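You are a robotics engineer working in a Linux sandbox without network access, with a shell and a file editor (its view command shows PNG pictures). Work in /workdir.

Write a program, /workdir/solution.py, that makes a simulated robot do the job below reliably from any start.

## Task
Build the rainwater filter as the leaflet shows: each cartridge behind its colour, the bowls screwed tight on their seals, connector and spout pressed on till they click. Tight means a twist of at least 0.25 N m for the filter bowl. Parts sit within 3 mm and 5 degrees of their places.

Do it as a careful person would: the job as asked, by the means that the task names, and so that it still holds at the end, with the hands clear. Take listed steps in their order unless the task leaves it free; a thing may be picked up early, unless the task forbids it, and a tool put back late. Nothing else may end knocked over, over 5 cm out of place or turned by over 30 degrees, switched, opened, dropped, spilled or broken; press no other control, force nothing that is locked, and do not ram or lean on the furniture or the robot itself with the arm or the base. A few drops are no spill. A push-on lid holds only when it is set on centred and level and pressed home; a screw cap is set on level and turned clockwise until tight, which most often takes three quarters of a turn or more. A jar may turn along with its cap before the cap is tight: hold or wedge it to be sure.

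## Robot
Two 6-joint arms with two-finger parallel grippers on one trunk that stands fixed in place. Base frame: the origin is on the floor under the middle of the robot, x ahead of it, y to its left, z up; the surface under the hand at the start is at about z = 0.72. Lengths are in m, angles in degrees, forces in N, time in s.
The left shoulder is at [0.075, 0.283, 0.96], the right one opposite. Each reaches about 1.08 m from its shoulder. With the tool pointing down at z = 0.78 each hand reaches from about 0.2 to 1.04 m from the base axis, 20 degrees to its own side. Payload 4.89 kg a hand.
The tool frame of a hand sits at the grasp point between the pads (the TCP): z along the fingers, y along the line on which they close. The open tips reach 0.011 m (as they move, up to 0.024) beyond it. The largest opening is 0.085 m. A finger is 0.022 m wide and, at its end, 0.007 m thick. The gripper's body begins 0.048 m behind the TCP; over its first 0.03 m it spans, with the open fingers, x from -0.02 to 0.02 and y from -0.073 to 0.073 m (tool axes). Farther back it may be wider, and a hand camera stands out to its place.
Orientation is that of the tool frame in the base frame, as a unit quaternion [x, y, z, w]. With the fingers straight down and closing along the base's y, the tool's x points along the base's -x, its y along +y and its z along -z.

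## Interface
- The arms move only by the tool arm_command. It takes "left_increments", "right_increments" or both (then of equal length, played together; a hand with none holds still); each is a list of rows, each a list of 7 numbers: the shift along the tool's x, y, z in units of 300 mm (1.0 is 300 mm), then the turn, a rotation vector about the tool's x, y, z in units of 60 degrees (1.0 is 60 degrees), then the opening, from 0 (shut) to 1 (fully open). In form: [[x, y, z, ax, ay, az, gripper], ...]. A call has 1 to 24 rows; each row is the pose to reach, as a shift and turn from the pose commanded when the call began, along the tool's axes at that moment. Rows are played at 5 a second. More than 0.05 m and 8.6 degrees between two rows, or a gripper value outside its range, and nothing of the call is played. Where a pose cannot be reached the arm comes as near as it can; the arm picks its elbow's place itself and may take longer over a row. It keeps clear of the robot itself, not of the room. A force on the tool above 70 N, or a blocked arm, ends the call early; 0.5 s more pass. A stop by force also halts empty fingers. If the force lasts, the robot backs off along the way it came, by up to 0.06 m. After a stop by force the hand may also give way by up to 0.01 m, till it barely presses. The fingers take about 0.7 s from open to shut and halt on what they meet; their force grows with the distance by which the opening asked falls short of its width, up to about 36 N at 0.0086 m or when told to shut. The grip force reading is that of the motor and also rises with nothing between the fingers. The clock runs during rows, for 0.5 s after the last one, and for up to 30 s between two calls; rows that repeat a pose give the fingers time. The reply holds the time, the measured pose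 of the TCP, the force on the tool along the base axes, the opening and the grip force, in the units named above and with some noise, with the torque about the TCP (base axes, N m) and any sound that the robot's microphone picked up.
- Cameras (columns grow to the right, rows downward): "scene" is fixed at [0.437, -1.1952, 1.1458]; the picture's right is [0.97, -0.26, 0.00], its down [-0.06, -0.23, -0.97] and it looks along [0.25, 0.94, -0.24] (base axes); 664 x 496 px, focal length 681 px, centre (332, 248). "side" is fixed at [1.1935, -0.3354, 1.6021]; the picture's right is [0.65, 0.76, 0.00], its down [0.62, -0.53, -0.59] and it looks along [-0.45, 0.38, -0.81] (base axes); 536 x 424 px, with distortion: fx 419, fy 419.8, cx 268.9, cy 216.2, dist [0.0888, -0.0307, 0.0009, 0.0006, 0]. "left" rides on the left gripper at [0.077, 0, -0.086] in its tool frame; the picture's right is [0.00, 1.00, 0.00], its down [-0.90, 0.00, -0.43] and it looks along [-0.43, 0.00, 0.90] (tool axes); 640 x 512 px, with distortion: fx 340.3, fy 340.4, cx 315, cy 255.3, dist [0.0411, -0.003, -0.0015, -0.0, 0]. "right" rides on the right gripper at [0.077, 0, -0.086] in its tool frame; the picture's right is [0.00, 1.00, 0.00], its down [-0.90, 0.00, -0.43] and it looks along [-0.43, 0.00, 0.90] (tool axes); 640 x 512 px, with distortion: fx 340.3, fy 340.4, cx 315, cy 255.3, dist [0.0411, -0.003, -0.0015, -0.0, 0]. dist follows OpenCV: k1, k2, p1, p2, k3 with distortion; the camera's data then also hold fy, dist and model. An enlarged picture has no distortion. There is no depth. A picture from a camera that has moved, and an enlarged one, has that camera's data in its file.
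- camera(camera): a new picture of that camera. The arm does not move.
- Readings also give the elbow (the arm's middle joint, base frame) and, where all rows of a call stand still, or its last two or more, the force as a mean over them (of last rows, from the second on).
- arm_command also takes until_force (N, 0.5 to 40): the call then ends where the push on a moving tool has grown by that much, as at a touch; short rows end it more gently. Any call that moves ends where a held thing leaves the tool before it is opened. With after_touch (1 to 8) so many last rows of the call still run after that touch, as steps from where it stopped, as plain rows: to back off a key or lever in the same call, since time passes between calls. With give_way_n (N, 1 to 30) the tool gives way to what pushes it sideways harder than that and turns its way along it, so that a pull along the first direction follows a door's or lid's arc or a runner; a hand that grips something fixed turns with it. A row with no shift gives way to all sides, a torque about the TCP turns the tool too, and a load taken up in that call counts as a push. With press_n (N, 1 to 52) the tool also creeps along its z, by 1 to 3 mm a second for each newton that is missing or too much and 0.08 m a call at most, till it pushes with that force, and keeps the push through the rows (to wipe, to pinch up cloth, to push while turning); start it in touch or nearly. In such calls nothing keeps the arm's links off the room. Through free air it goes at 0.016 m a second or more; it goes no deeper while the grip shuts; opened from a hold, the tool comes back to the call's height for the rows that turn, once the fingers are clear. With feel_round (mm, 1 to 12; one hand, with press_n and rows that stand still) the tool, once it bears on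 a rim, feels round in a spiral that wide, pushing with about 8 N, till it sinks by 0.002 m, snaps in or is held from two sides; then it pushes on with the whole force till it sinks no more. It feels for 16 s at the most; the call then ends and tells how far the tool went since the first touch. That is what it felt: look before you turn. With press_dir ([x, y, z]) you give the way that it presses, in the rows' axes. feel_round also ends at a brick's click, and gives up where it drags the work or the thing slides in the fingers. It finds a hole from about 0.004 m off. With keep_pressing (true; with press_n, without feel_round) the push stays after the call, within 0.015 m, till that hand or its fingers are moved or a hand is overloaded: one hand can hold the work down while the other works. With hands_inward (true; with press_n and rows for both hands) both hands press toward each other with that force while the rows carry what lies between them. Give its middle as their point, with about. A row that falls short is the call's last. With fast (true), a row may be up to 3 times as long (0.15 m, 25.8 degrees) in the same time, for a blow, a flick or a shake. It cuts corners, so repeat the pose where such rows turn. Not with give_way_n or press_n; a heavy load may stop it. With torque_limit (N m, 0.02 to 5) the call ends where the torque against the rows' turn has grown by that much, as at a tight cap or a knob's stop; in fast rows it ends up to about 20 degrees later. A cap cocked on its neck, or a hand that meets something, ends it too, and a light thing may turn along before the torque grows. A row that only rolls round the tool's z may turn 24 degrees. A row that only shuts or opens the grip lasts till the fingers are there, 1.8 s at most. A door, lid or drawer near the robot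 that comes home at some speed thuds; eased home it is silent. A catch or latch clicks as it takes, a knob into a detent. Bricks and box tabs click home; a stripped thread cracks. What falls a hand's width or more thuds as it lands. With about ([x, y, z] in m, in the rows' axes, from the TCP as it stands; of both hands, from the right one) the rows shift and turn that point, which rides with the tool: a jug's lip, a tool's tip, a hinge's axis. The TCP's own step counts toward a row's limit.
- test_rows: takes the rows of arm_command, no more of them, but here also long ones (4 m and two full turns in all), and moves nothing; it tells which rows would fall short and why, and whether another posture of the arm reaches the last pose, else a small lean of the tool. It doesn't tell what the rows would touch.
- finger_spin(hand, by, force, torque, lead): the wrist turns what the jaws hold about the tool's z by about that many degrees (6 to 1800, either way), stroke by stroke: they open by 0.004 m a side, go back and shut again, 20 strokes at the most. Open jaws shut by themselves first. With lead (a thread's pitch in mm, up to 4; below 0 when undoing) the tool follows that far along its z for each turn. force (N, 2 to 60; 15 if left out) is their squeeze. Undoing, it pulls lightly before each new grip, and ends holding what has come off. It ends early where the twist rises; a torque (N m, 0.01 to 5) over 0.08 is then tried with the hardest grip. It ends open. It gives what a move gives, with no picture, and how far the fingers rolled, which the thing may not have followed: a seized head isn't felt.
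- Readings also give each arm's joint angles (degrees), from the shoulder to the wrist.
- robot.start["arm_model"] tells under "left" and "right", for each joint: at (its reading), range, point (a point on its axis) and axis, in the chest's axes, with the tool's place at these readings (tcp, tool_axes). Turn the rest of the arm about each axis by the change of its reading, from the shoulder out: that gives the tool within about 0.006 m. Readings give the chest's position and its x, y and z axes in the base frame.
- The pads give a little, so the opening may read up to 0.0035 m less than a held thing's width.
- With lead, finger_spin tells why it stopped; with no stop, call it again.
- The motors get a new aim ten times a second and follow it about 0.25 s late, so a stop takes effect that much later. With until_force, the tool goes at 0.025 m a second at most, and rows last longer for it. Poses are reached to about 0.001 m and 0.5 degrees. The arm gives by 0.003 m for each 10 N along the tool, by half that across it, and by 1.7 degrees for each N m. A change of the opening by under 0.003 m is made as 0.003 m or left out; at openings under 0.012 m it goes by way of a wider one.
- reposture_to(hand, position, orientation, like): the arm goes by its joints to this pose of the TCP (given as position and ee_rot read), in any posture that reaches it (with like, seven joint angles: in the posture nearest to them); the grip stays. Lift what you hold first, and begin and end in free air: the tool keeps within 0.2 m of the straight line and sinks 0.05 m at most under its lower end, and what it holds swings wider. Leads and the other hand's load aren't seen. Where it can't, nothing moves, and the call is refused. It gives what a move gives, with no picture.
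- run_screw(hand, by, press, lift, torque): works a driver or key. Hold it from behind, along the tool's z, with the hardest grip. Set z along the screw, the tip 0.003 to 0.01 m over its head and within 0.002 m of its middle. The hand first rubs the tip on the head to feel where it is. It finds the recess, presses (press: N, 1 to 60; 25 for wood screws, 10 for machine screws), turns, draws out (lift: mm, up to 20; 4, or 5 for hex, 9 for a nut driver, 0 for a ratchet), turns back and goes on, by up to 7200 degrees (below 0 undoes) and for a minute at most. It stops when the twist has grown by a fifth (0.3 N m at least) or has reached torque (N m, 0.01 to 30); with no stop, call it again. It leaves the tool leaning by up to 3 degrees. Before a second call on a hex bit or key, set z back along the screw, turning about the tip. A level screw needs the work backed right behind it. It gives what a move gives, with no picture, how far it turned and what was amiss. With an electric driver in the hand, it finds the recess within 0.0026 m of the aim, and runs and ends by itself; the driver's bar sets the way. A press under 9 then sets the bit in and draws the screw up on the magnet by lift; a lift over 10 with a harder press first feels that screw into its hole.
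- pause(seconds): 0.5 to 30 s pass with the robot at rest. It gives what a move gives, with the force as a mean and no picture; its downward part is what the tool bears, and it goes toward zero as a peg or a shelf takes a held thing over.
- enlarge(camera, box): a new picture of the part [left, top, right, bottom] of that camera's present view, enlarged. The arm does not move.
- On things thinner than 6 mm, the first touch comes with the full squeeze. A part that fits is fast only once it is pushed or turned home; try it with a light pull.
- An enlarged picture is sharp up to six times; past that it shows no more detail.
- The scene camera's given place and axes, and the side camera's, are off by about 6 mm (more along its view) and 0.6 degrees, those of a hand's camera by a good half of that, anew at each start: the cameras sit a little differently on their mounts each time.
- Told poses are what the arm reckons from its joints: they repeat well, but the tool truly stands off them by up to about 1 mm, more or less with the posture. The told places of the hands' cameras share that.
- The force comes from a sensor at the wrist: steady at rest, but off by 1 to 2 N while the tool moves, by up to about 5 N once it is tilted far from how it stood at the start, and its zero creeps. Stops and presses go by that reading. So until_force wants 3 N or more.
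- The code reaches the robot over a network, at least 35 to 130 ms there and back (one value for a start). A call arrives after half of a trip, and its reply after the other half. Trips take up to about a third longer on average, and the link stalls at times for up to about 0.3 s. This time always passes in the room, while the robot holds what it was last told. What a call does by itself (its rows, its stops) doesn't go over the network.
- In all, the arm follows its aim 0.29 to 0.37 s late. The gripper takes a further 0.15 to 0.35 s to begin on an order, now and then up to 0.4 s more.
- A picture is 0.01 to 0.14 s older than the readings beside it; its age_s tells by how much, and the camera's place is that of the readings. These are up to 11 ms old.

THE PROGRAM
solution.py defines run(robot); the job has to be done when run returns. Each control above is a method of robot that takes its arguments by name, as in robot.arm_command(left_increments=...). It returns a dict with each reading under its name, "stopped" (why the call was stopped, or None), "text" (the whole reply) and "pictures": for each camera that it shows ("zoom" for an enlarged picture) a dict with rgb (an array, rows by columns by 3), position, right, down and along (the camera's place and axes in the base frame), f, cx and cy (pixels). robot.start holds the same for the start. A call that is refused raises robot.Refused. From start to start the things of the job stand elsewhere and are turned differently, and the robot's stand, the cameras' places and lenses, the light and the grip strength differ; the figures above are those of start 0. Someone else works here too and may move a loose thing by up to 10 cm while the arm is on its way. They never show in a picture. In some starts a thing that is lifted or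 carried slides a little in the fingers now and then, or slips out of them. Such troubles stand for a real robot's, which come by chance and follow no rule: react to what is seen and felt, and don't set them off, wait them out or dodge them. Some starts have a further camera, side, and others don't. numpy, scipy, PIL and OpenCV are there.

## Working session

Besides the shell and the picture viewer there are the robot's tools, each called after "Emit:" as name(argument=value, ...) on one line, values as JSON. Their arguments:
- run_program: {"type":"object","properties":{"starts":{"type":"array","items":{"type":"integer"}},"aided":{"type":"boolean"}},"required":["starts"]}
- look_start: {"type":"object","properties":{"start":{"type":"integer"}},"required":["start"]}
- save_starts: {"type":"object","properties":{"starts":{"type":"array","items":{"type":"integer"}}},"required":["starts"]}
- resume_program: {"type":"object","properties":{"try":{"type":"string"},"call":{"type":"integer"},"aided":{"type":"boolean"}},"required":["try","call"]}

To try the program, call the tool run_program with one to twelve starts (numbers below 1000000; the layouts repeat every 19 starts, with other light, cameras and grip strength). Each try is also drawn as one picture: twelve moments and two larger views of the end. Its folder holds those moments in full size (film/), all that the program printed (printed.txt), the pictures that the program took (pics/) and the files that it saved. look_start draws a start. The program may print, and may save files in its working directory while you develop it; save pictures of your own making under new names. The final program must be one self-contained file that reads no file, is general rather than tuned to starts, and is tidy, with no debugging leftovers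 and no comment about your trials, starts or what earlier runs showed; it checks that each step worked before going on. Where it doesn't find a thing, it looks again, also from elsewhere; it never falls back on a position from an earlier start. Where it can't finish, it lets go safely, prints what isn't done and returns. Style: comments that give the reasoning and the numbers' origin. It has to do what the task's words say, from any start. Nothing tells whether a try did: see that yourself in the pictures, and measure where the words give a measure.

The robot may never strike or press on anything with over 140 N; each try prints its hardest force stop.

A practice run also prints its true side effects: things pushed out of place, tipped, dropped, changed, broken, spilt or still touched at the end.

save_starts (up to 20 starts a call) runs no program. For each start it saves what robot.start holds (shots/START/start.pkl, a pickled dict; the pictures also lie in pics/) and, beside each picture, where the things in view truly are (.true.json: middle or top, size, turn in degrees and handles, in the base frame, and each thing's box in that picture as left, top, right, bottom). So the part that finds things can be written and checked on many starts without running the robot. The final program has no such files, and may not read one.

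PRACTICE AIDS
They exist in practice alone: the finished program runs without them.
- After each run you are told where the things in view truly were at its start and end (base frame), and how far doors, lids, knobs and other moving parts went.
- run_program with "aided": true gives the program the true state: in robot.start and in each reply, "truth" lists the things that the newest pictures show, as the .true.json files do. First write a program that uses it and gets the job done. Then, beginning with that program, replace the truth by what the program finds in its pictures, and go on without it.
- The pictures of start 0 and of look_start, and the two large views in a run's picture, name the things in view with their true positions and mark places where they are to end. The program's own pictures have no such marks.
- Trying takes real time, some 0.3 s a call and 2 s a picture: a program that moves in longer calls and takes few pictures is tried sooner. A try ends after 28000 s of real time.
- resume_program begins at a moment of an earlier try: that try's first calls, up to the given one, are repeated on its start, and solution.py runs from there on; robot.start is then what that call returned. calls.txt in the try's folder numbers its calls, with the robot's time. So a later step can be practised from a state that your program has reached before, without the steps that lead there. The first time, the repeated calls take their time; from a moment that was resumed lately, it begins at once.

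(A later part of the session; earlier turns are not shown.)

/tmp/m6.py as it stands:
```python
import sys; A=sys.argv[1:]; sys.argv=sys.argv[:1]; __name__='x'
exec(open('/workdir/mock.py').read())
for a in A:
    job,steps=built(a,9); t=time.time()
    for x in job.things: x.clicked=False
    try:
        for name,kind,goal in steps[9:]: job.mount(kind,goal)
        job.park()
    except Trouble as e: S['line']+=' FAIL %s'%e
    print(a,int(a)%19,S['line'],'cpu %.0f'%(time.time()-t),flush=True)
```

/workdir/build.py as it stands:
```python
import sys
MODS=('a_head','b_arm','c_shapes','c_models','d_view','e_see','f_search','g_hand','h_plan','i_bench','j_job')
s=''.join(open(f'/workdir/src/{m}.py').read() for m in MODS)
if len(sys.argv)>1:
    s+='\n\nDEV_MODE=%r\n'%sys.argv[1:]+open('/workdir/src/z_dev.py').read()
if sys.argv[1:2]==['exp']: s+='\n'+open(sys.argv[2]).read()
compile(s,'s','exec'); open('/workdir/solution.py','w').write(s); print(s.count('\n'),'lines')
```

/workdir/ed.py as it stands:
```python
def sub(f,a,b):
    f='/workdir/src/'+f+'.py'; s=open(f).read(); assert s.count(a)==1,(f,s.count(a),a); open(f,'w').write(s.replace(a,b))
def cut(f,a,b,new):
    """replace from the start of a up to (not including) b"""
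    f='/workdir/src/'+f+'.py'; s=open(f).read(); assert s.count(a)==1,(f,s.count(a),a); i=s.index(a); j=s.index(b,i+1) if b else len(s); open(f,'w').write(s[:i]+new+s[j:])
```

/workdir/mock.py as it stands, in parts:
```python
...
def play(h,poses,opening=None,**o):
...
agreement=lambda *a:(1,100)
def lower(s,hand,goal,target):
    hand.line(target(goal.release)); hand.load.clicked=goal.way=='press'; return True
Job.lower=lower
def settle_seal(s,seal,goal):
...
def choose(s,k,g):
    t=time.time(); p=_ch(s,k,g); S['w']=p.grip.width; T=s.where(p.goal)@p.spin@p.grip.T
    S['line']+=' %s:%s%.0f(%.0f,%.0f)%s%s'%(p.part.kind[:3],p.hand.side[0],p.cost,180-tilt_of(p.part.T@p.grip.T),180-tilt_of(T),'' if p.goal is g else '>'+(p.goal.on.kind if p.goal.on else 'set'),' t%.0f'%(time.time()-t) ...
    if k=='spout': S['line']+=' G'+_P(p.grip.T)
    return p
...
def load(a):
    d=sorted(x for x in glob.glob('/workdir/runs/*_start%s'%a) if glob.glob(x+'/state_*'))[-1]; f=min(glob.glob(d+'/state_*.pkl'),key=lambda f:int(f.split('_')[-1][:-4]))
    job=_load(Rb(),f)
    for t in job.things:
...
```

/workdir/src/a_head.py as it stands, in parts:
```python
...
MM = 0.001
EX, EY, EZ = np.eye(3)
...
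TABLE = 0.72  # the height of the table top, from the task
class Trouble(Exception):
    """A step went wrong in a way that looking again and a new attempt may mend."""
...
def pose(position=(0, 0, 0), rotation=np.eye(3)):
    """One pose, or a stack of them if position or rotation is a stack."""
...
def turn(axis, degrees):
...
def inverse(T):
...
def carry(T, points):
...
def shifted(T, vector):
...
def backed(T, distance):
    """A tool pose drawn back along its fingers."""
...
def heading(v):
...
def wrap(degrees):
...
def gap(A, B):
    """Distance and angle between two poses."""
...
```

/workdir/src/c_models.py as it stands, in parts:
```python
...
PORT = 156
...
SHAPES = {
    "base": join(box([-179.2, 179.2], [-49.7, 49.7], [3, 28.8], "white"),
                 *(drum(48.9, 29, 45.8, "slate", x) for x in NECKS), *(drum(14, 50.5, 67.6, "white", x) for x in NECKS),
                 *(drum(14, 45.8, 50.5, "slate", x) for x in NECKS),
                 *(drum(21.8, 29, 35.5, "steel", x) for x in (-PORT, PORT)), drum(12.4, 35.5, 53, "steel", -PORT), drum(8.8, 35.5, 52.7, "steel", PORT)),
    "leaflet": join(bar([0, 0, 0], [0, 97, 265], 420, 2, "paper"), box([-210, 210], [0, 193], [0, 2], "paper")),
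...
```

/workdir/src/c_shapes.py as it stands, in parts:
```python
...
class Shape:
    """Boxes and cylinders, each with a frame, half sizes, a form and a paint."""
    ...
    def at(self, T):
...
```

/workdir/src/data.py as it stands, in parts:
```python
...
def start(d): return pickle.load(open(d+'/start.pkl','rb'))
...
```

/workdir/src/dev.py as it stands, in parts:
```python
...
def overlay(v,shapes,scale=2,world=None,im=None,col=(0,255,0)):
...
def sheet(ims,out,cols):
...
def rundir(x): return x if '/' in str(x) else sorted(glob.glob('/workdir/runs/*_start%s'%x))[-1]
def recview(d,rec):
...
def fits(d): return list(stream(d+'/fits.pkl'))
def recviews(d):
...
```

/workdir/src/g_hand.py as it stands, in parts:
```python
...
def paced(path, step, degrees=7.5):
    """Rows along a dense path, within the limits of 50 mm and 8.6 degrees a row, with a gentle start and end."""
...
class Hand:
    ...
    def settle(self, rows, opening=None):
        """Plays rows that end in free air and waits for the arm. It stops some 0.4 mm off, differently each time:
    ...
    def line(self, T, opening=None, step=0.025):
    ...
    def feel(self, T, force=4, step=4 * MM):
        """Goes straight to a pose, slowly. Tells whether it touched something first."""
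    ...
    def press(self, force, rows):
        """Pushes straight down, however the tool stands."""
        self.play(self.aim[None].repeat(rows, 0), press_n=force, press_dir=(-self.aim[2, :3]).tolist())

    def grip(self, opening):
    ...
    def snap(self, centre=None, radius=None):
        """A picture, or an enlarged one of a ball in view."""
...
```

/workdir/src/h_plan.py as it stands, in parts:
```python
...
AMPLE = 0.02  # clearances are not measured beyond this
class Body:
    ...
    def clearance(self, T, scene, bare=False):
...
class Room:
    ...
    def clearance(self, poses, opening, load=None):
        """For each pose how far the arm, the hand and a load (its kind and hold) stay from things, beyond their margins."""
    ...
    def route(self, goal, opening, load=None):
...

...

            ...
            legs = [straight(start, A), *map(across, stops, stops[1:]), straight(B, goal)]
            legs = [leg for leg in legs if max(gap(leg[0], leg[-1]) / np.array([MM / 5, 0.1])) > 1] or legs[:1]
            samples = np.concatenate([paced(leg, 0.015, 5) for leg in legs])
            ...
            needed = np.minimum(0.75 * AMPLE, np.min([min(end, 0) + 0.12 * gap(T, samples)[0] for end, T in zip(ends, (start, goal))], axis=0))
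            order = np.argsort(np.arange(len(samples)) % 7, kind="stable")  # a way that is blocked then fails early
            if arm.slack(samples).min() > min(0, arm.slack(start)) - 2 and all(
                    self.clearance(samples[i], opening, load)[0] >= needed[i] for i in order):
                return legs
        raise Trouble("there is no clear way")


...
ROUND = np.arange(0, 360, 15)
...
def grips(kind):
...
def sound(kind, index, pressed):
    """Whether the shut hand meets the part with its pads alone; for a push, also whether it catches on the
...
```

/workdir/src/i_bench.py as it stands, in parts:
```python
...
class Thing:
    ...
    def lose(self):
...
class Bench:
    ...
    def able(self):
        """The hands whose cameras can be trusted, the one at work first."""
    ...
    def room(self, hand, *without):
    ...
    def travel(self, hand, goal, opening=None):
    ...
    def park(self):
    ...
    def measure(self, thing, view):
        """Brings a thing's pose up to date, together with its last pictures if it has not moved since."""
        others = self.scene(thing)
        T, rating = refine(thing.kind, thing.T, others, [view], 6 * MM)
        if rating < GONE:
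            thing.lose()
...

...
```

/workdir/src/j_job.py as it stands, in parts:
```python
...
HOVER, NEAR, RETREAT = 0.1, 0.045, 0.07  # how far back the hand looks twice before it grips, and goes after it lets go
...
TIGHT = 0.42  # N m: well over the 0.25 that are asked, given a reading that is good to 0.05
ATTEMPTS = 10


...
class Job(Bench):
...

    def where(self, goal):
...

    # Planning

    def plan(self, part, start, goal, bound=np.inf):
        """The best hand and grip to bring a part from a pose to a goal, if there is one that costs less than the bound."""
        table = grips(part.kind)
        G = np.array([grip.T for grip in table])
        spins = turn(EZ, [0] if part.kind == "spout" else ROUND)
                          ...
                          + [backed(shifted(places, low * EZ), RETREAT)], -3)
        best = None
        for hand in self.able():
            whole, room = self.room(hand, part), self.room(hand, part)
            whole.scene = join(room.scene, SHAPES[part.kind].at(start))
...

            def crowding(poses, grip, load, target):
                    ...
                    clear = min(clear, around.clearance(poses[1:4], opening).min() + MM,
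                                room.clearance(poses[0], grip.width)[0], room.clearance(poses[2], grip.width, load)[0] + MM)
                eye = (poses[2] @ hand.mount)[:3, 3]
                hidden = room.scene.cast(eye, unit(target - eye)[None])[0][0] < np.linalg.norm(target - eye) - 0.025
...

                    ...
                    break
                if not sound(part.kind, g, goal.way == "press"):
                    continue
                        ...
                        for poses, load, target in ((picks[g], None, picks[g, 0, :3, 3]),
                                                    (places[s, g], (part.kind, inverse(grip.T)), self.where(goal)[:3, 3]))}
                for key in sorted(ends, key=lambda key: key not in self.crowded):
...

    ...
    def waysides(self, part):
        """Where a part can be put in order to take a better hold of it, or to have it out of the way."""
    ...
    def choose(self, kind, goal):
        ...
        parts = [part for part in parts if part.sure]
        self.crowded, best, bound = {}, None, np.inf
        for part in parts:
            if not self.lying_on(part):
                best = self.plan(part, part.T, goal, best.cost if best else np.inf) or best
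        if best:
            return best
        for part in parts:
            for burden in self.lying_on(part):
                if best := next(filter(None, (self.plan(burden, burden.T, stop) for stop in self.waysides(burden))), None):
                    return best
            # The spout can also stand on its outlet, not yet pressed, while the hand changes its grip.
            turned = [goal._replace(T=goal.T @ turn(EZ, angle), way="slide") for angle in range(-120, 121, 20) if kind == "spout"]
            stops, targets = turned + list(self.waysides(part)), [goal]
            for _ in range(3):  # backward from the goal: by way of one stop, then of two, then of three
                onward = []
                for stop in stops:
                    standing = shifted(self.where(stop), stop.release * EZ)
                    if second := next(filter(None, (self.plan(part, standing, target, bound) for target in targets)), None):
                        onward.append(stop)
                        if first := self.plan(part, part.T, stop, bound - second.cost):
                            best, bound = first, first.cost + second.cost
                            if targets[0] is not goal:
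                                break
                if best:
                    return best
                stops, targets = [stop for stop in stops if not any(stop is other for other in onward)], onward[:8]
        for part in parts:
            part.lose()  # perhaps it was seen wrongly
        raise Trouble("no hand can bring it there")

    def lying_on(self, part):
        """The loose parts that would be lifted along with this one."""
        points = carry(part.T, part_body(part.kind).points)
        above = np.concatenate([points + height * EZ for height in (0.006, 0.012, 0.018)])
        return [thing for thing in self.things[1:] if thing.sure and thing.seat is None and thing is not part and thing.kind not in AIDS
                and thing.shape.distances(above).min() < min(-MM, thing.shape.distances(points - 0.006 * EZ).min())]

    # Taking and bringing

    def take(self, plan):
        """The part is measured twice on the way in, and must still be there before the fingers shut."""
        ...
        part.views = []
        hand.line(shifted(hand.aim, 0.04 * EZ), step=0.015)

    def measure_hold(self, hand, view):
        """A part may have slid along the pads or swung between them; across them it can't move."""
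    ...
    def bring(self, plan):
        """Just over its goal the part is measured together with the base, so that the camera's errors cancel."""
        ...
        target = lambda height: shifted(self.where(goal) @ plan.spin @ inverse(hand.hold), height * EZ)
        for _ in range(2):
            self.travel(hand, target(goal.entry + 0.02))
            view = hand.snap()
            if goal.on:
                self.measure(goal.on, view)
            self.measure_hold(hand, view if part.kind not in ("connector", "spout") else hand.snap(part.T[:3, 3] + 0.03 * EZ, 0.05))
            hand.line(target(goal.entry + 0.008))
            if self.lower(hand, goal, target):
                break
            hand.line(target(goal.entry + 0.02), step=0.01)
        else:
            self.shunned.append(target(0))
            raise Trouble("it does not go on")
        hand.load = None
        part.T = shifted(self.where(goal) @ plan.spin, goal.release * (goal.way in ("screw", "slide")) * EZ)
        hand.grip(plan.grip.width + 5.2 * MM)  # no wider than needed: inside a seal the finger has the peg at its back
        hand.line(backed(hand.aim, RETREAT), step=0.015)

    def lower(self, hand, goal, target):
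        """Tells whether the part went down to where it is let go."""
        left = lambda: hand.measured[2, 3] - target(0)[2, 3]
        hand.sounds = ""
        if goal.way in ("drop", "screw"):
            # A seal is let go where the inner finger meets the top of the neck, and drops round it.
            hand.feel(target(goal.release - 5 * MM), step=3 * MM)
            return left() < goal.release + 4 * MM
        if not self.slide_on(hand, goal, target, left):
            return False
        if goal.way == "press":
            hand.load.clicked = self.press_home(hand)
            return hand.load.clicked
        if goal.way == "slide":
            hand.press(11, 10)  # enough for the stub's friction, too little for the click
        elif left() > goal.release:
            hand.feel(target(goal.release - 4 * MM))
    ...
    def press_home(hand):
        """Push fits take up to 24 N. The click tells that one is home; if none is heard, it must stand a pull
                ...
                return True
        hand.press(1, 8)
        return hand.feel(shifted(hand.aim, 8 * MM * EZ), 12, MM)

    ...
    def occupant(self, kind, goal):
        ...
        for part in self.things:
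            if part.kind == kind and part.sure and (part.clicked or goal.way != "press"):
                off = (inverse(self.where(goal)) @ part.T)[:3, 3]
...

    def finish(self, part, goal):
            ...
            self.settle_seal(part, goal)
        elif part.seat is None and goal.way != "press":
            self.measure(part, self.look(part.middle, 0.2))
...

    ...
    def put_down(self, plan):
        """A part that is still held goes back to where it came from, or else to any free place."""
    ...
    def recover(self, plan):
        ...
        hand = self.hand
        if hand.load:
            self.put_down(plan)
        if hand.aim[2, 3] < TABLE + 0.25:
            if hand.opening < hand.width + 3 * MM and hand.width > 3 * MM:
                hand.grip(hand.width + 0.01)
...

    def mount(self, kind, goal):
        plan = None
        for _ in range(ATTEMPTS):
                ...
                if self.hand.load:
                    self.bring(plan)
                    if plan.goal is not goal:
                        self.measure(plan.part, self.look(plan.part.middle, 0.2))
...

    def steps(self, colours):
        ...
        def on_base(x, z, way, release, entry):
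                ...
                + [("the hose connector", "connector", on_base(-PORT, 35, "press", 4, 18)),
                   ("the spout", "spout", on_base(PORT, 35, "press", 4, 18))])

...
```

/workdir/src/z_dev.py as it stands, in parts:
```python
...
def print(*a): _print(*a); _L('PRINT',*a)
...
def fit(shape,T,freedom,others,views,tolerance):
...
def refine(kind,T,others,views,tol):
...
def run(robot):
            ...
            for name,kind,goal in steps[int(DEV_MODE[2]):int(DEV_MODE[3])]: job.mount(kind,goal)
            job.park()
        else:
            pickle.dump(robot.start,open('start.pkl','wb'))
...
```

```bash
cd /workdir; cat > /tmp/h1.py <<'E'
exec(open('/workdir/src/dev.py').read())
ims=[]
for s,n in ((202,482),(190,419),(191,385),(195,424),(200,393),(195,402)):
    d=rundir(s); F=fits(d); f=[f for f in F if f['n']==n and f['kind']=='spout'][-1]; R=recviews(d)
    full=recview(d,R[n-1]); zoom=recview(d,R[n]); others=Shape(*f['others'])
    t=[t for t in f['truth'] if 'swivel' in t['name']][0]
    err=lambda T:'%s yaw %.1f'%((carry(T,np.array([[0.0245,0,0.067]]))[0]-t['centre'])*1e3,wrap(heading(T[:3,0])-t['yaw']))
    print(s,'before',err(f['T0']),'zoom',err(f['r'][0]))
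    for name,vs in (('full',[full]),('both',[full,zoom])):
        T,q,w=fit(SHAPES['spout'],f['T0'],f['freedom'],others,vs,5*MM); print('    ',name,err(T),'q%.2f w%.0f'%(q,w),'foot',(T[:3,3]-f['r'][0][:3,3])*1e3)
        if name=='full': ims.append(cv2.resize(overlay(full,[SHAPES['spout'].at(T)],1),None,fx=0.8,fy=0.8))
sheet(ims,'v/a.png',3)
E
python3 /tmp/h1.py
```

```text
202 before [-2.32 -1.62  0.45] yaw -4.1 zoom [-2.04 -1.61 -0.16] yaw -4.3
     full [-1.93 -1.56 -0.03] yaw -4.3 q0.37 w77 foot [0.08 0.05 0.14]
     both [-1.59 -1.57 -0.26] yaw -4.9 q0.41 w150 foot [ 0.98  0.15 -0.13]
190 before [-1.5   0.15 -0.51] yaw 0.4 zoom [-1.52  0.41 -0.52] yaw 0.6
     full [-1.49  0.39 -0.5 ] yaw 0.5 q0.41 w65 foot [ 0.03 -0.1   0.04]
     both [-1.5   0.63 -0.64] yaw 0.8 q0.44 w124 foot [ 0.04  0.47 -0.13]
191 before [-0.12  0.96 -0.14] yaw 0.1 zoom [-0.07  1.37  0.25] yaw -0.1
     full [-0.09  1.32  0.53] yaw -0.1 q0.42 w82 foot [-0.05 -0.19  0.29]
     both [-0.03  1.48  0.34] yaw -0.3 q0.44 w164 foot [0.08 0.13 0.07]
195 before [-5.07  1.44  1.62] yaw -0.9 zoom [-3.39  1.13  3.13] yaw -1.2
     full [-3.51  1.18  3.27] yaw -0.9 q0.58 w61 foot [-0.09  0.11  0.12]
     both [-3.04  1.09  3.01] yaw -1.2 q0.55 w133 foot [ 0.56 -0.07 -0.11]
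200 before [-0.04  1.5   0.72] yaw 0.8 zoom [-0.39  0.91  1.34] yaw 0.6
     full [-0.34  0.96  1.65] yaw 0.7 q0.48 w89 foot [0.19 0.26 0.31]
     both [-0.49  0.77  1.35] yaw 0.5 q0.49 w180 foot [-0.12 -0.1  -0.  ]
195 before [-0.25  0.41  0.6 ] yaw 0.3 zoom [-0.09  0.62  0.51] yaw 0.3
     full [-0.27  0.48  0.66] yaw 0.1 q0.28 w202 foot [-0.13  0.18  0.04]
     both [-0.15  0.57  0.7 ] yaw 0.2 q0.33 w407 foot [-0.09  0.01  0.18]
```

View /workdir/v/a.png

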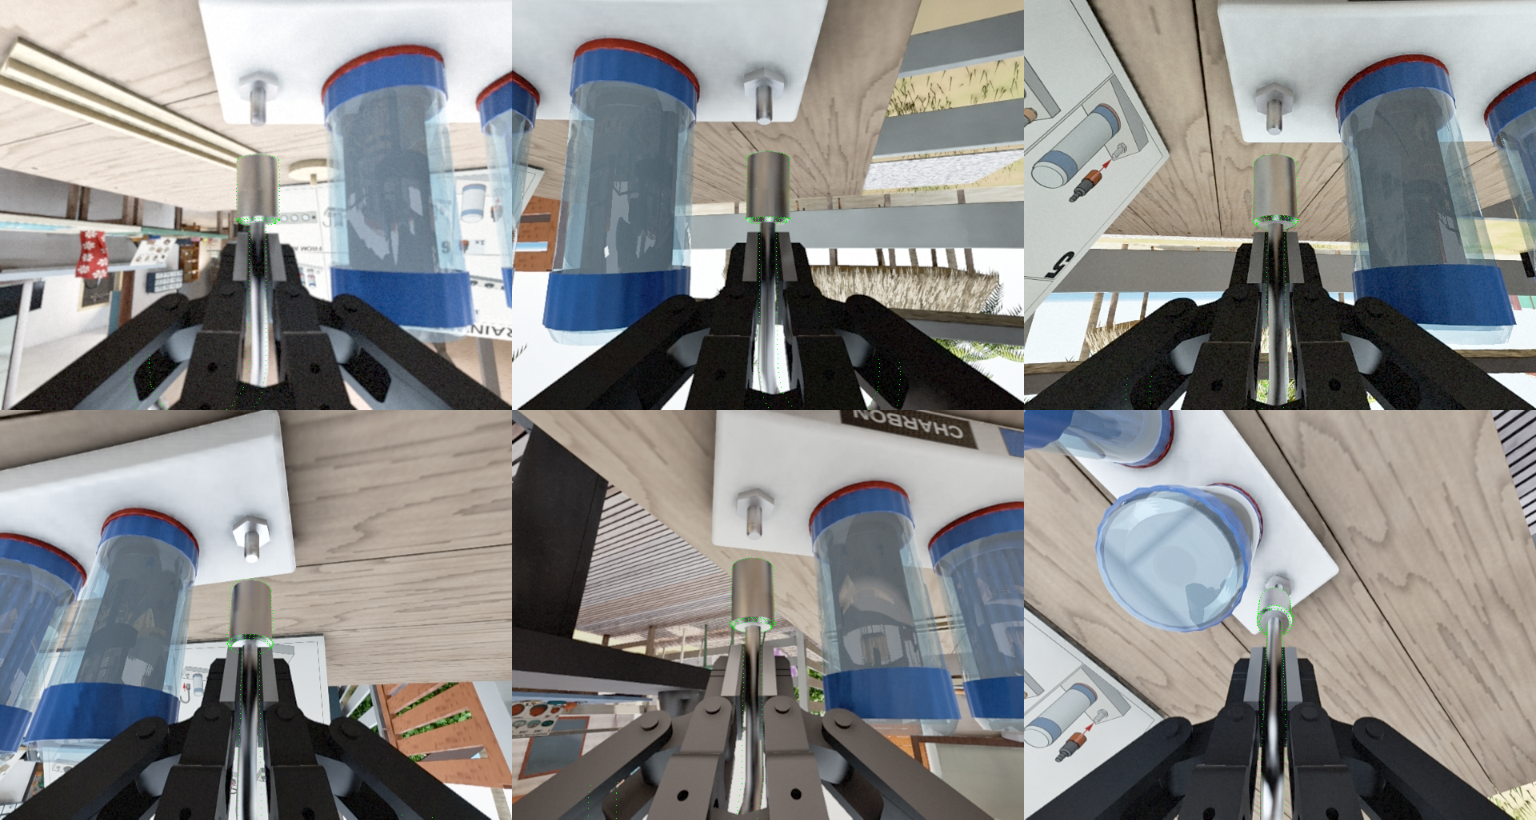

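```bash
cd /workdir; cp -r src src_bak2; cat > /tmp/e.py <<'E'
from ed import *
# 1. relax after a press
sub('g_hand','''        """Pushes straight down, however the tool stands."""
        self.play(self.aim[None].repeat(rows, 0), press_n=force, press_dir=(-self.aim[2, :3]).tolist())
''','''        """Pushes straight down, however the tool stands. The arm gives way by about 0.5 mm a newton, and its
        commanded pose would stay that much too deep: so the push is eased off again."""
        for newtons, count in ((force, rows), (1, 5)):
            self.play(self.aim[None].repeat(count, 0), press_n=newtons, press_dir=(-self.aim[2, :3]).tolist())
''')
sub('j_job','''        hand.press(1, 8)
''','')
# 2. two tolerances
sub('i_bench','''        T, rating = refine(thing.kind, thing.T, others, [view], 6 * MM)
''','''        # A wide search may settle on a neighbouring edge, and a narrow one misses a shift: the better match wins.
        T, rating = max((refine(thing.kind, thing.T, others, [view], tolerance) for tolerance in (2 * MM, 6 * MM)), key=lambda result: result[1])
''')
# 3. route
cut('h_plan','''            legs = [leg for leg in legs if max(''','''            order = np.argsort''','''            samples = [paced(leg, 0.015, 5) for leg in legs]
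            # The arm cuts corners, so it needs room; near its ends, and straight over them, the way may be tight.
            slopes = np.repeat([0.02, *[0.12] * (len(legs) - 2), 0.02], [len(leg) for leg in samples])
            samples = np.concatenate(samples)
            needed = np.minimum(0.75 * AMPLE, np.min([min(end, 0) + slopes * gap(T, samples)[0] for end, T in zip(ends, (start, goal))], axis=0))
''')
sub('h_plan','''                return legs
''','''                return [leg for leg in legs if max(gap(leg[0], leg[-1]) / np.array([MM / 5, 0.1])) > 1] or legs[:1]
''')
sub('j_job','''        if hand.load:
            self.put_down(plan)
''','''        if hand.load:
            self.shunned.append(plan.origin @ plan.grip.T)
            self.put_down(plan)
''')
# 4. twist in place
cut('j_job','''        table = grips(part.kind)
''','''        best = None
        for hand in self.able():
            whole''','''        table, end = grips(part.kind), self.where(goal)
        G = np.array([grip.T for grip in table])
        spins = turn(EZ, [0] if part.kind == "spout" else ROUND)
        picks, low, high = start @ G, goal.release, goal.entry + 0.02
        pressed = goal.way in ("press", "twist")
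        path = shifted(end, np.c_[[low - 8 * MM * pressed, (low + high) / 2, high]] * EZ)  # the fingers may slide 8 mm under a push
        if goal.way == "twist":
            if gap(start, end)[0] > goal.entry - 4 * MM:
                return None
            path[1:] = start @ turn(EZ, wrap(heading(end[:3, 0]) - heading(start[:3, 0])) * np.array([0.35, 0.7]))
        picks = np.stack([picks, backed(picks, NEAR / 2), backed(picks, NEAR), backed(picks, HOVER), shifted(picks, 0.04 * (goal.way != "twist") * EZ)], -3)
        places = np.stack([(T @ spins)[:, None] @ G for T in path] + [backed((shifted(end, low * EZ) @ spins)[:, None] @ G, RETREAT)], -3)
''')
sub('j_job','''                                room.clearance(poses[0], grip.width)[0], room.clearance(poses[2], grip.width, load)[0] + MM)''',
'''                                room.clearance(poses[0], grip.width)[0],
                                room.clearance(poses[2], grip.width, load if goal.way != "twist" else None)[0] + MM)''')
sub('j_job','sound(part.kind, g, goal.way == "press")','sound(part.kind, g, pressed)')
sub('j_job','''(places[s, g], (part.kind, inverse(grip.T)), self.where(goal)[:3, 3]))}''','''(places[s, g], (part.kind, inverse(grip.T)), end[:3, 3]))}''')
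cut('j_job','''        self.crowded, best, bound = {}, None, np.inf
''','''        for part in parts:
            part.lose()  # perhaps''','''        self.crowded, best, bound = {}, None, np.inf
        finals = [(0, goal)]  # where the part may be put, each with the cost of what then remains to do
        if goal.way == "twist":
            # Most grips hide the spout's arch from the camera. So it is first stood on its outlet, facing any way
            # from which it can be twisted into place, and is looked at there.
            if best := self.plan(parts[0], parts[0].T, goal):
                return best
            stops = {angle: goal._replace(T=goal.T @ turn(EZ, angle), way="slide") for angle in range(-120, 121, 20)}
            plans = {angle: self.plan(parts[0], self.resting(stop), goal) for angle, stop in stops.items()}
            finals = sorted(((plan.cost + abs(angle) / 3, stops[angle]) for angle, plan in plans.items() if plan), key=lambda final: final[0])

        def cheapest(part, start, targets, bound):
            """The best move to any of the targets, with the cost of all that follows it."""
            best = None
            for remaining, target in targets:
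                if plan := remaining < bound and self.plan(part, start, target, bound - remaining):
                    best = plan._replace(cost=plan.cost + remaining)
                    bound = best.cost
            return best

        for part in parts:
            if not self.lying_on(part):
                best = cheapest(part, part.T, finals, best.cost if best else np.inf) or best
        if best:
            return best
        for part in parts:
            for burden in self.lying_on(part):
                if best := next(filter(None, (self.plan(burden, burden.T, stop) for stop in self.waysides(burden))), None):
                    return best
            stops, targets = list(self.waysides(part)), finals
            for _ in range(3):  # backward from the goal: by way of one stop, then of two, then of three
                onward = []
                for stop in stops:
                    if second := cheapest(part, self.resting(stop), targets[:6], bound):
                        onward.append((second.cost, stop))
                        best = cheapest(part, part.T, onward[-1:], bound) or best
                        bound = best.cost if best else bound
                if best:
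                    return best
                stops = [stop for stop in stops if not any(stop is other for _, other in onward)]
                targets = sorted(onward, key=lambda target: target[0])
''')
sub('j_job','''    # Planning
''','''    def resting(self, goal):
        return shifted(self.where(goal), goal.release * EZ)

    # Planning
''')
sub('j_job','''        hand.line(shifted(hand.aim, 0.04 * EZ), step=0.015)

''','''        if plan.goal.way != "twist":
            hand.line(shifted(hand.aim, 0.04 * EZ), step=0.015)

''')
cut('j_job','''        for _ in range(2):
            self.travel(hand, target(goal.entry + 0.02))''','''    def lower(''','''        for _ in range(2):
            self.travel(hand, target(goal.entry + 0.02))
            view = hand.snap()
            if goal.on:
                self.measure(goal.on, view)
            self.measure_hold(hand, view if part.kind not in ("connector", "spout") else hand.snap(part.T[:3, 3] + 0.03 * EZ, 0.05))
            hand.line(target(goal.entry + 0.008))
            if self.lower(hand, goal, target):
                part.T = shifted(self.where(goal) @ plan.spin, goal.release * (goal.way in ("screw", "slide")) * EZ)
                return self.let_go(plan)
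            hand.line(target(goal.entry + 0.02), step=0.01)
        self.shunned.append(target(0))
        raise Trouble("it does not go on")

    def twist_home(self, plan):
        """The spout is turned on its stub to face outward, and pressed on. Once it has clicked it no longer turns."""
        part, hand, end = plan.part, plan.hand, self.where(plan.goal)
        angles = np.linspace(0, wrap(heading(end[:3, 0]) - heading(part.T[:3, 0])), 200)
        hand.settle(paced(pose(part.T[:3, 3]) @ turn(EZ, angles) @ pose(-part.T[:3, 3]) @ hand.aim, 0.01, 3))
        part.clicked = self.press_home(hand)
        part.T = end if part.clicked else self.resting(plan.goal)
        self.let_go(plan)
        if not part.clicked:
            self.shunned.append(part.T @ plan.grip.T)
            raise Trouble("it does not click")

    @staticmethod
    def let_go(plan):
        hand = plan.hand
        hand.load = None
        hand.grip(plan.grip.width + 5.2 * MM)  # no wider than needed: inside a seal the finger has the peg at its back
        hand.line(backed(hand.aim, RETREAT), step=0.015)

''')
sub('j_job','''(part.clicked or goal.way != "press")''','''(part.clicked or goal.way not in PUSHED)''')
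sub('j_job','''part.seat is None and goal.way != "press":''','''part.seat is None and goal.way not in PUSHED:''')
sub('j_job','''goal.way in ("press", "twist")''','''goal.way in PUSHED''')
sub('j_job','''ATTEMPTS = 10
''','''PUSHED = ("press", "twist")  # the ways that end with a click
ATTEMPTS = 10
''')
sub('j_job','''                    self.bring(plan)
                    if plan.goal''','''                    (self.twist_home if plan.goal.way == "twist" else self.bring)(plan)
                    if plan.goal''')
sub('j_job','''on_base(PORT, 35, "press", 4, 18)''','''on_base(PORT, 35, "twist", 4, 18)''')
E
PYTHONPATH=. python3 /tmp/e.py; sed -i 's/^Job.lower=lower/Job.lower=lower; Job.press_home=staticmethod(lambda h:True)/' mock.py; sed -i "s/'' if p.goal is g else '>'+(p.goal.on.kind if p.goal.on else 'set')/'' if p.goal is g else '>'+(p.goal.on.kind+'%.0f'%heading(p.goal.T[:3,0]) if p.goal.on else 'set')/" mock.py; ls -d runs/*_start19[0-9] runs/*_start20[0-8] | tr '\n' ' '; (timeout 560 python3 /tmp/m6.py 190 191 192 193 194 195 196 197 198 199 > /tmp/o1.txt 2>&1 & timeout 560 python3 /tmp/m6.py 200 201 202 203 204 205 206 207 208 > /tmp/o2.txt 2>&1; wait); cat /tmp/o1.txt /tmp/o2.txt
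```

```text
runs/015_start190 runs/015_start192 runs/015_start195 runs/015_start199 runs/016_start195 runs/017_start195 runs/018_start195 runs/019_start190 runs/020_start195 runs/021_start190 runs/021_start191 runs/021_start192 runs/021_start193 runs/021_start194 runs/021_start195 runs/021_start196 runs/021_start197 runs/021_start198 runs/021_start199 runs/021_start200 runs/021_start201 runs/022_start202 runs/022_start203 runs/022_start204 runs/022_start205 runs/022_start206 runs/022_start207 runs/022_start208 runs/023_start190 runs/023_start191 runs/023_start194 runs/023_start195 runs/023_start200 runs/023_start202 runs/024_start190 runs/024_start191 runs/024_start194 runs/024_start195 runs/024_start200 runs/024_start202 connector: missed
connector: missed
connector: missed
connector: missed
connector: missed
190 0  FAIL the connector could not be fitted cpu 0
connector: missed
connector: missed
connector: missed
connector: missed
connector: missed
191 1  FAIL the connector could not be fitted cpu 0
192 2  con:l9(0,0) spo:l145(0,0)>base20 G(0.0 0.0 100.1|h180.0 t180.0) spo:l122(45,45) G(2.7 -12.6 65.8|h102.0 t135.0) cpu 3
193 3  con:r8(0,0) spo:r369(34,55)>stand90 t44 G(4.0 18.9 55.6|h78.0 t125.0) spo:r214(24,24)>base0 G(-6.6 0.0 98.8|h180.0 t156.0) spo:r120(35,35) G(2.2 -10.2 61.9|h-78.0 t145.0) cpu 47
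connector: missed
connector: missed
connector: missed
connector: missed
connector: missed
194 4  FAIL the connector could not be fitted cpu 0
connector: missed
connector: missed
connector: missed
connector: missed
connector: missed
195 5  FAIL the connector could not be fitted cpu 0
196 6  con:r36(8,8) spo:r353(5,4)>set t85 G(0.0 23.6 92.0|h-90.0 t90.0) spo:r288(34,60)>base0 G(0.0 18.3 57.6|h-90.0 t120.0) spo:r110(35,35) G(2.2 -10.2 61.9|h-78.0 t145.0) cpu 88
197 7  con:r7(0,0) spo:r402(4,4)>set t94 G(0.0 23.6 82.0|h90.0 t90.0) spo:r361(49,45)>stand90 t40 G(0.0 16.7 58.7|h90.0 t135.0) spo:r216(16,16)>base0 G(-4.5 0.0 99.5|h180.0 t164.0) spo:r157(45,45) G(-0.0 -16.7 58.7|h-90.0 t135.0) cpu 136
198 8  con:r7(0,0) spo:r329(5,4)>set t75 G(0.0 23.6 53.0|h90.0 t90.0) spo:l302(39,55)>base0 t3 G(0.0 19.4 60.6|h90.0 t125.0) spo:l118(35,35) G(2.2 10.2 61.9|h78.0 t145.0) cpu 79
199 9  con:r7(0,0) spo:r135(0,0)>base20 G(0.0 0.0 100.1|h180.0 t180.0) spo:r108(35,35) G(2.2 -10.2 61.9|h-78.0 t145.0) cpu 2
connector: missed
connector: missed
connector: missed
connector: missed
connector: missed
200 10  FAIL the connector could not be fitted cpu 0
201 11  con:r29(0,0)>set t3 con:l23(0,0) spo:r149(0,0)>base0 t4 G(0.0 0.0 100.1|h-0.0 t180.0) spo:r119(35,35) G(2.2 -10.2 61.9|h-78.0 t145.0) cpu 8
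connector: missed
connector: missed
connector: missed
connector: missed
connector: missed
202 12  FAIL the connector could not be fitted cpu 0
203 13  con:r168(45,45) spo:r334(20,75)>base20 t4 G(4.2 -19.7 21.4|h102.0 t105.0) spo:r124(35,35) G(2.2 -10.2 61.9|h-78.0 t145.0) cpu 5
204 14  con:r8(0,0) spo:r316(36,60)>base-60 G(-4.3 20.0 53.8|h-78.0 t120.0) spo:r127(35,35) G(2.2 10.2 61.9|h78.0 t145.0) cpu 3
205 15  con:r26(8,8) spo:r352(55,45)>stand60 t43 G(0.0 16.7 98.7|h90.0 t135.0) spo:l193(8,8)>base0 t3 G(-2.2 0.0 100.0|h180.0 t172.0) spo:l124(35,35) G(2.2 10.2 61.9|h78.0 t145.0) cpu 47
206 16  con:r11(0,0) spo:r317(4,4)>set t142 G(0.0 23.6 53.0|h90.0 t90.0) spo:r284(49,45)>stand30 t102 G(0.0 16.7 63.7|h90.0 t135.0) spo:r127(0,0)>base20 t3 G(0.0 0.0 100.1|h180.0 t180.0) spo:r110(35,35) G(2.2 -10.2 61.9|h-78.0 t145.0) cpu 248
207 17  con:r175(45,45) spo:r338(4,4)>set t85 G(0.0 20.8 16.0|h90.0 t90.0) spo:r270(49,45)>base-20 G(0.0 16.7 58.7|h90.0 t135.0) spo:r113(35,35) G(2.2 10.2 61.9|h78.0 t145.0) cpu 88
208 18  con:r6(0,0) spo:r305(45,45)>base0 t3 G(-0.0 -16.7 98.7|h90.0 t135.0) spo:r155(45,45) G(-0.0 -16.7 58.7|h-90.0 t135.0) cpu 4
```

```bash
cd /workdir; sed -i "s#glob.glob('/workdir/runs/\*_start%s'%a)#glob.glob('/workdir/runs/02[12]_start%s'%a)#" mock.py; (timeout 560 python3 /tmp/m6.py 190 191 194 195 200 202 > /tmp/o1.txt 2>&1 & timeout 560 python3 -m cProfile -o /tmp/prof /tmp/m6.py 196 > /tmp/o2.txt 2>&1; wait); cat /tmp/o1.txt /tmp/o2.txt; python3 -c "
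import pstats; pstats.Stats('/tmp/prof').sort_stats('cumtime').print_stats(22)" | tail -30 | cut -c1-150; cat src/c_shapes.py | sed -n 1,110p
```

```text
190 0  con:r53(8,8) spo:r279(47,55)>base-20 G(-4.0 18.9 85.6|h102.0 t125.0) spo:r109(35,35) G(2.2 10.2 61.9|h78.0 t145.0) cpu 3
191 1  con:r7(0,0) spo:r206(16,16)>base0 t4 G(-4.5 0.0 99.5|h180.0 t164.0) spo:l137(35,35) G(2.2 10.2 61.9|h78.0 t145.0) cpu 5
194 4  con:l10(0,0) spo:l327(5,4)>set t103 G(-0.0 -20.8 16.0|h-90.0 t90.0) spo:l291(49,45)>base20 t4 G(-0.0 -16.7 58.7|h-90.0 t135.0) spo:l124(45,45) G(2.7 -12.6 65.8|h102.0 t135.0) cpu 107
195 5  con:r12(0,0) spo:r134(0,0)>base-20 t3 G(0.0 0.0 100.1|h180.0 t180.0) spo:r114(35,35) G(2.2 10.2 61.9|h78.0 t145.0) cpu 4
Traceback (most recent call last):
  File "/tmp/m6.py", line 7, in <module>
    for name,kind,goal in steps[9:]: job.mount(kind,goal)
                                     ~~~~~~~~~^^^^^^^^^^^
  File "j_job", line 505, in mount
  File "<string>", line 38, in choose
  File "j_job", line 122, in choose
  File "i_bench", line 246, in seek
  File "i_bench", line 220, in find
  File "i_bench", line 200, in guesses
  File "i_bench", line 64, in best_views
  File "i_bench", line 64, in <lambda>
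  File "f_search", line 68, in showing
AttributeError: 'NoneType' object has no attribute 'inside'
196 6  con:r36(8,8) spo:r353(5,4)>set t98 G(0.0 23.6 92.0|h-90.0 t90.0) spo:r288(34,60)>base0 t3 G(0.0 18.3 57.6|h-90.0 t120.0) spo:r110(35,35) G(2.2 -10.2 61.9|h-78.0 t145.0) cpu 103
         37044039 function calls (36988048 primitive calls) in 103.590 seconds

   Ordered by: cumulative time
   List reduced from 2637 to 22 due to restriction <22>

   ncalls  tottime  percall  cumtime  percall filename:lineno(function)
    523/1    0.006    0.000  103.592  103.592 {built-in method builtins.exec}
        1    0.000    0.000  103.592  103.592 /tmp/m6.py:1(<module>)
        2    0.000    0.000  102.999   51.500 j_job:498(mount)
        4    0.000    0.000  102.333   25.583 <string>:37(choose)
        4    0.005    0.001  102.332   25.583 j_job:118(choose)
      838    2.051    0.002  102.081    0.122 j_job:43(plan)
      171    0.011    0.000   96.952    0.567 j_job:135(cheapest)
    39761    0.422    0.000   75.736    0.002 j_job:67(crowding)
    42614    1.600    0.000   68.892    0.002 h_plan:47(clearance)
    45990    2.111    0.000   48.566    0.001 h_plan:17(clearance)
   136046   31.801    0.000   47.640    0.000 c_shapes:30(distances)
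    52843    5.692    0.000   20.681    0.000 b_arm:34(angles)
   175807   14.664    0.000   14.664    0.000 c_shapes:26(_local)
     3344    0.112    0.000   14.346    0.004 j_job:22(strain)
     3482    0.485    0.000   11.287    0.003 b_arm:64(slack)
   989775    7.553    0.000    7.553    0.000 {method 'reduce' of 'numpy.ufunc' objects}
    45997    1.587    0.000    6.863    0.000 b_arm:52(joints)
    39761    4.329    0.000    6.246    0.000 c_shapes:41(cast)
     3363    0.114    0.000    5.605    0.002 i_bench:107(room)
    98840    2.271    0.000    3.820    0.000 b_arm:29(_plane)




# ---------------------------------------------------------------------------------------------
# Solids: everything is made of boxes and cylinders, for seeing and for keeping clear alike
# ---------------------------------------------------------------------------------------------

class Shape:
    """Boxes and cylinders, each with a frame, half sizes, a form and a paint."""

    # A TUBE is a piece of a thin pipe, seen as one streak rather than by its edges.
    # A RING is a drum with a bore; its second half size is that of its wall.
    BOX, DRUM, TUBE, RING = range(4)

    def __init__(self, frames, halves, forms, paints):
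        self.frames, self.halves, self.forms, self.paints = frames, halves, forms, paints

    def __len__(self):
        return len(self.forms)

    def __getitem__(self, rows):
        return Shape(self.frames[rows], self.halves[rows], self.forms[rows], self.paints[rows])

    def at(self, T):
        return Shape(T @ self.frames, self.halves, self.forms, self.paints)

    def _local(self, points):
        """Points (m, 3) in each solid's frame: (solids, m, 3)."""
        return (points - self.frames[:, None, :3, 3]) @ self.frames[:, :3, :3]

    def distances(self, points):
        """Signed distance of points (m, 3) from each solid: (solids, m)."""
        x, y, z = np.moveaxis(np.abs(self._local(points)), -1, 0)
        hx, hy, hz = self.halves.T[..., None]
        a, b, c = np.where((self.forms == self.BOX)[:, None], x, np.hypot(x, y)) - hx, y - hy, z - hz
        b[self.forms != self.BOX] = -1
        rings = self.forms == self.RING
        b[rings] = -a[rings] - 2 * hy[rings]
        outside = np.sqrt(np.maximum(a, 0) ** 2 + np.maximum(b, 0) ** 2 + np.maximum(c, 0) ** 2)
        return outside + np.minimum(np.maximum(np.maximum(a, b), c), 0)

    def cast(self, eye, rays):
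        """For unit rays (m, 3): how far each goes (inf for a miss), the solid that it hits and the normal there."""
        if not len(self):
            return np.full(len(rays), np.inf), np.zeros(len(rays), int), np.zeros_like(rays)
        o = self._local(eye[None])
        d = rays @ self.frames[:, :3, :3] + 1e-9
        h = self.halves[:, None]
        enter, leave = (-np.sign(d) * h - o) / d, (np.sign(d) * h - o) / d
        a = d[..., 0] ** 2 + d[..., 1] ** 2
        b = d[..., 0] * o[..., 0] + d[..., 1] * o[..., 1]
        square = b * b - a * (o[..., 0] ** 2 + o[..., 1] ** 2 - h[..., 0] ** 2)
        root = np.sqrt(np.maximum(square, 0))
        curved = self.forms != self.BOX
        enter[curved, :, :2] = np.where(square > 0, (-b - root) / a, np.inf)[curved, :, None]
        leave[curved, :, :2] = ((-b + root) / a)[curved, :, None]
        for i in np.flatnonzero(self.forms == self.RING):  # a ray that comes in through the bore meets its far wall
            bore = h[i, 0, 0] - 2 * h[i, 0, 1]
            half_chord = np.sqrt(np.maximum(square[i] - a[i] * (h[i, 0, 0] ** 2 - bore ** 2), 0))
            inside = abs(enter[i].max(-1) * a[i] + b[i]) < half_chord
            enter[i, inside, 0] = ((half_chord - b[i]) / a[i])[inside]
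        near = enter.max(-1)
        near[(near > leave.min(-1)) | (near < 0)] = np.inf
        solid, each = near.argmin(0), np.arange(len(rays))
        depth, face, d = near[solid, each], enter[solid, each].argmax(-1), d[solid, each]
        wall = (o[solid, 0] + np.minimum(depth, 9)[:, None] * d) * [1, 1, 0]
        normal = np.where((curved[solid] & (face < 2))[:, None], unit(wall), -np.sign(d) * np.eye(3)[face])
        return depth, solid, (self.frames[solid, :3, :3] @ normal[..., None])[..., 0]

    def lowest(self):
        """The lowest point of each end of the round solids."""
        drums = self[self.forms != self.BOX]
        axes = drums.frames[:, :3, 2]
        middles = drums.frames[:, :3, 3] - drums.halves[:, :1] * unit(EZ - axes * axes[:, 2:])
        return np.concatenate([middles + side * drums.halves[:, 2:] * axes for side in (-1, 1)])

    def skin(self, spacing):
        """Points all over the surface, shuffled so that any slice of them is a fair sample."""
        points = []
        for frame, half, form in zip(self.frames, self.halves, self.forms):
            steps = [np.linspace(-h, h, int(np.ceil(2 * h / spacing)) + 1) for h in half]
            if form == self.BOX:
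                local = grid(*steps)
                local = local[(np.abs(local) >= half - 1e-9).any(1)]
            elif form == self.RING:
                rim = circle(int(np.ceil(4 * np.pi * half[0] / spacing)))
                local = np.concatenate([rim * (half[0] - half[1] + x) + z * EZ for x, z in grid(steps[1], steps[2])])
            else:
                rim = circle(max(6, int(np.ceil(2 * np.pi * half[0] / spacing)))) * half[0]
                ends = grid(steps[0], steps[1], [-half[2], half[2]])
                local = np.concatenate([rim + z * EZ for z in steps[2]] + [ends[np.hypot(*ends.T[:2]) < half[0]]])
            points.append(carry(frame, local))
        points = np.concatenate(points)
        return np.random.default_rng(0).permutation(points[self.distances(points).min(0) > -0.5 * MM])

    def outline(self, eye, spacing):
        """Points on the edges that may show from the eye, their directions, and the radius of a tube there."""
        rows = []
        for frame, (hx, hy, hz), form in zip(self.frames, self.halves, self.forms):
            half, lines = np.array([hx, hy, hz]), []
            if form == self.BOX:
                for i, (a, b) in itertools.product(range(3), grid([-1, 1], [-1, 1])):
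                    lines.append((np.roll([0, a, b], i) * half, np.eye(3)[i], half[i]))
            elif form == self.TUBE:
                lines.append((np.zeros(3), EZ, max(hz, spacing / 2)))
            else:
                toward = carry(inverse(frame), eye[None])[0]
                spread = np.degrees(np.arccos(min(1, hx / (np.hypot(*toward[:2]) + 1e-9))))
                lines += [(spin(EZ, heading(toward) + s * spread)[:, 0] * hx, EZ, hz) for s in (-1, 1)]
            points, tangents = [], []
            for middle, direction, reach in lines:
```

```bash
cd /workdir; cat > /tmp/e.py <<'E'
from ed import *
sub('j_job','''    def mount(self, kind, goal):
''','''    def withdraw(self):
        """Whatever is still held is let down until it rests on something; then the hand goes clear."""
        hand = self.hand
        if hand.load:
            hand.feel(shifted(hand.aim, (TABLE - hand.aim[2, 3]) * EZ))
            hand.load = None
            hand.grip(hand.width + 0.01)
            hand.line(backed(hand.aim, NEAR))
        self.park()

    def mount(self, kind, goal):
''')
sub('j_job','''        job.park()
''','''        job.withdraw()
''')
E
PYTHONPATH=. python3 /tmp/e.py; python3 build.py full; timeout 400 python3 replay.py runs/024_start191 | tail -3; tail -3 /tmp/rp/log.txt | cut -c1-200
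```

```text
2021 lines
connector: the arm fell short
connector: the arm fell short
replay ends ('arm_command', (373, 'camera'))
 372   733   DONE connector 0 err [-1.3  0.1  0.2] yaw 0.0 tilt 1.0
 372   733 ==== STEP spout x 0.156 mem 328
 372   733 PLAN spout (815.7 -136.9 732.0|h-110.5 t0.0) right cost 205 grip (-4.5 0.0 99.5|h180.0 t164.0) way slide (903.7 46.0 754.7|h9.2 t0.0)
```

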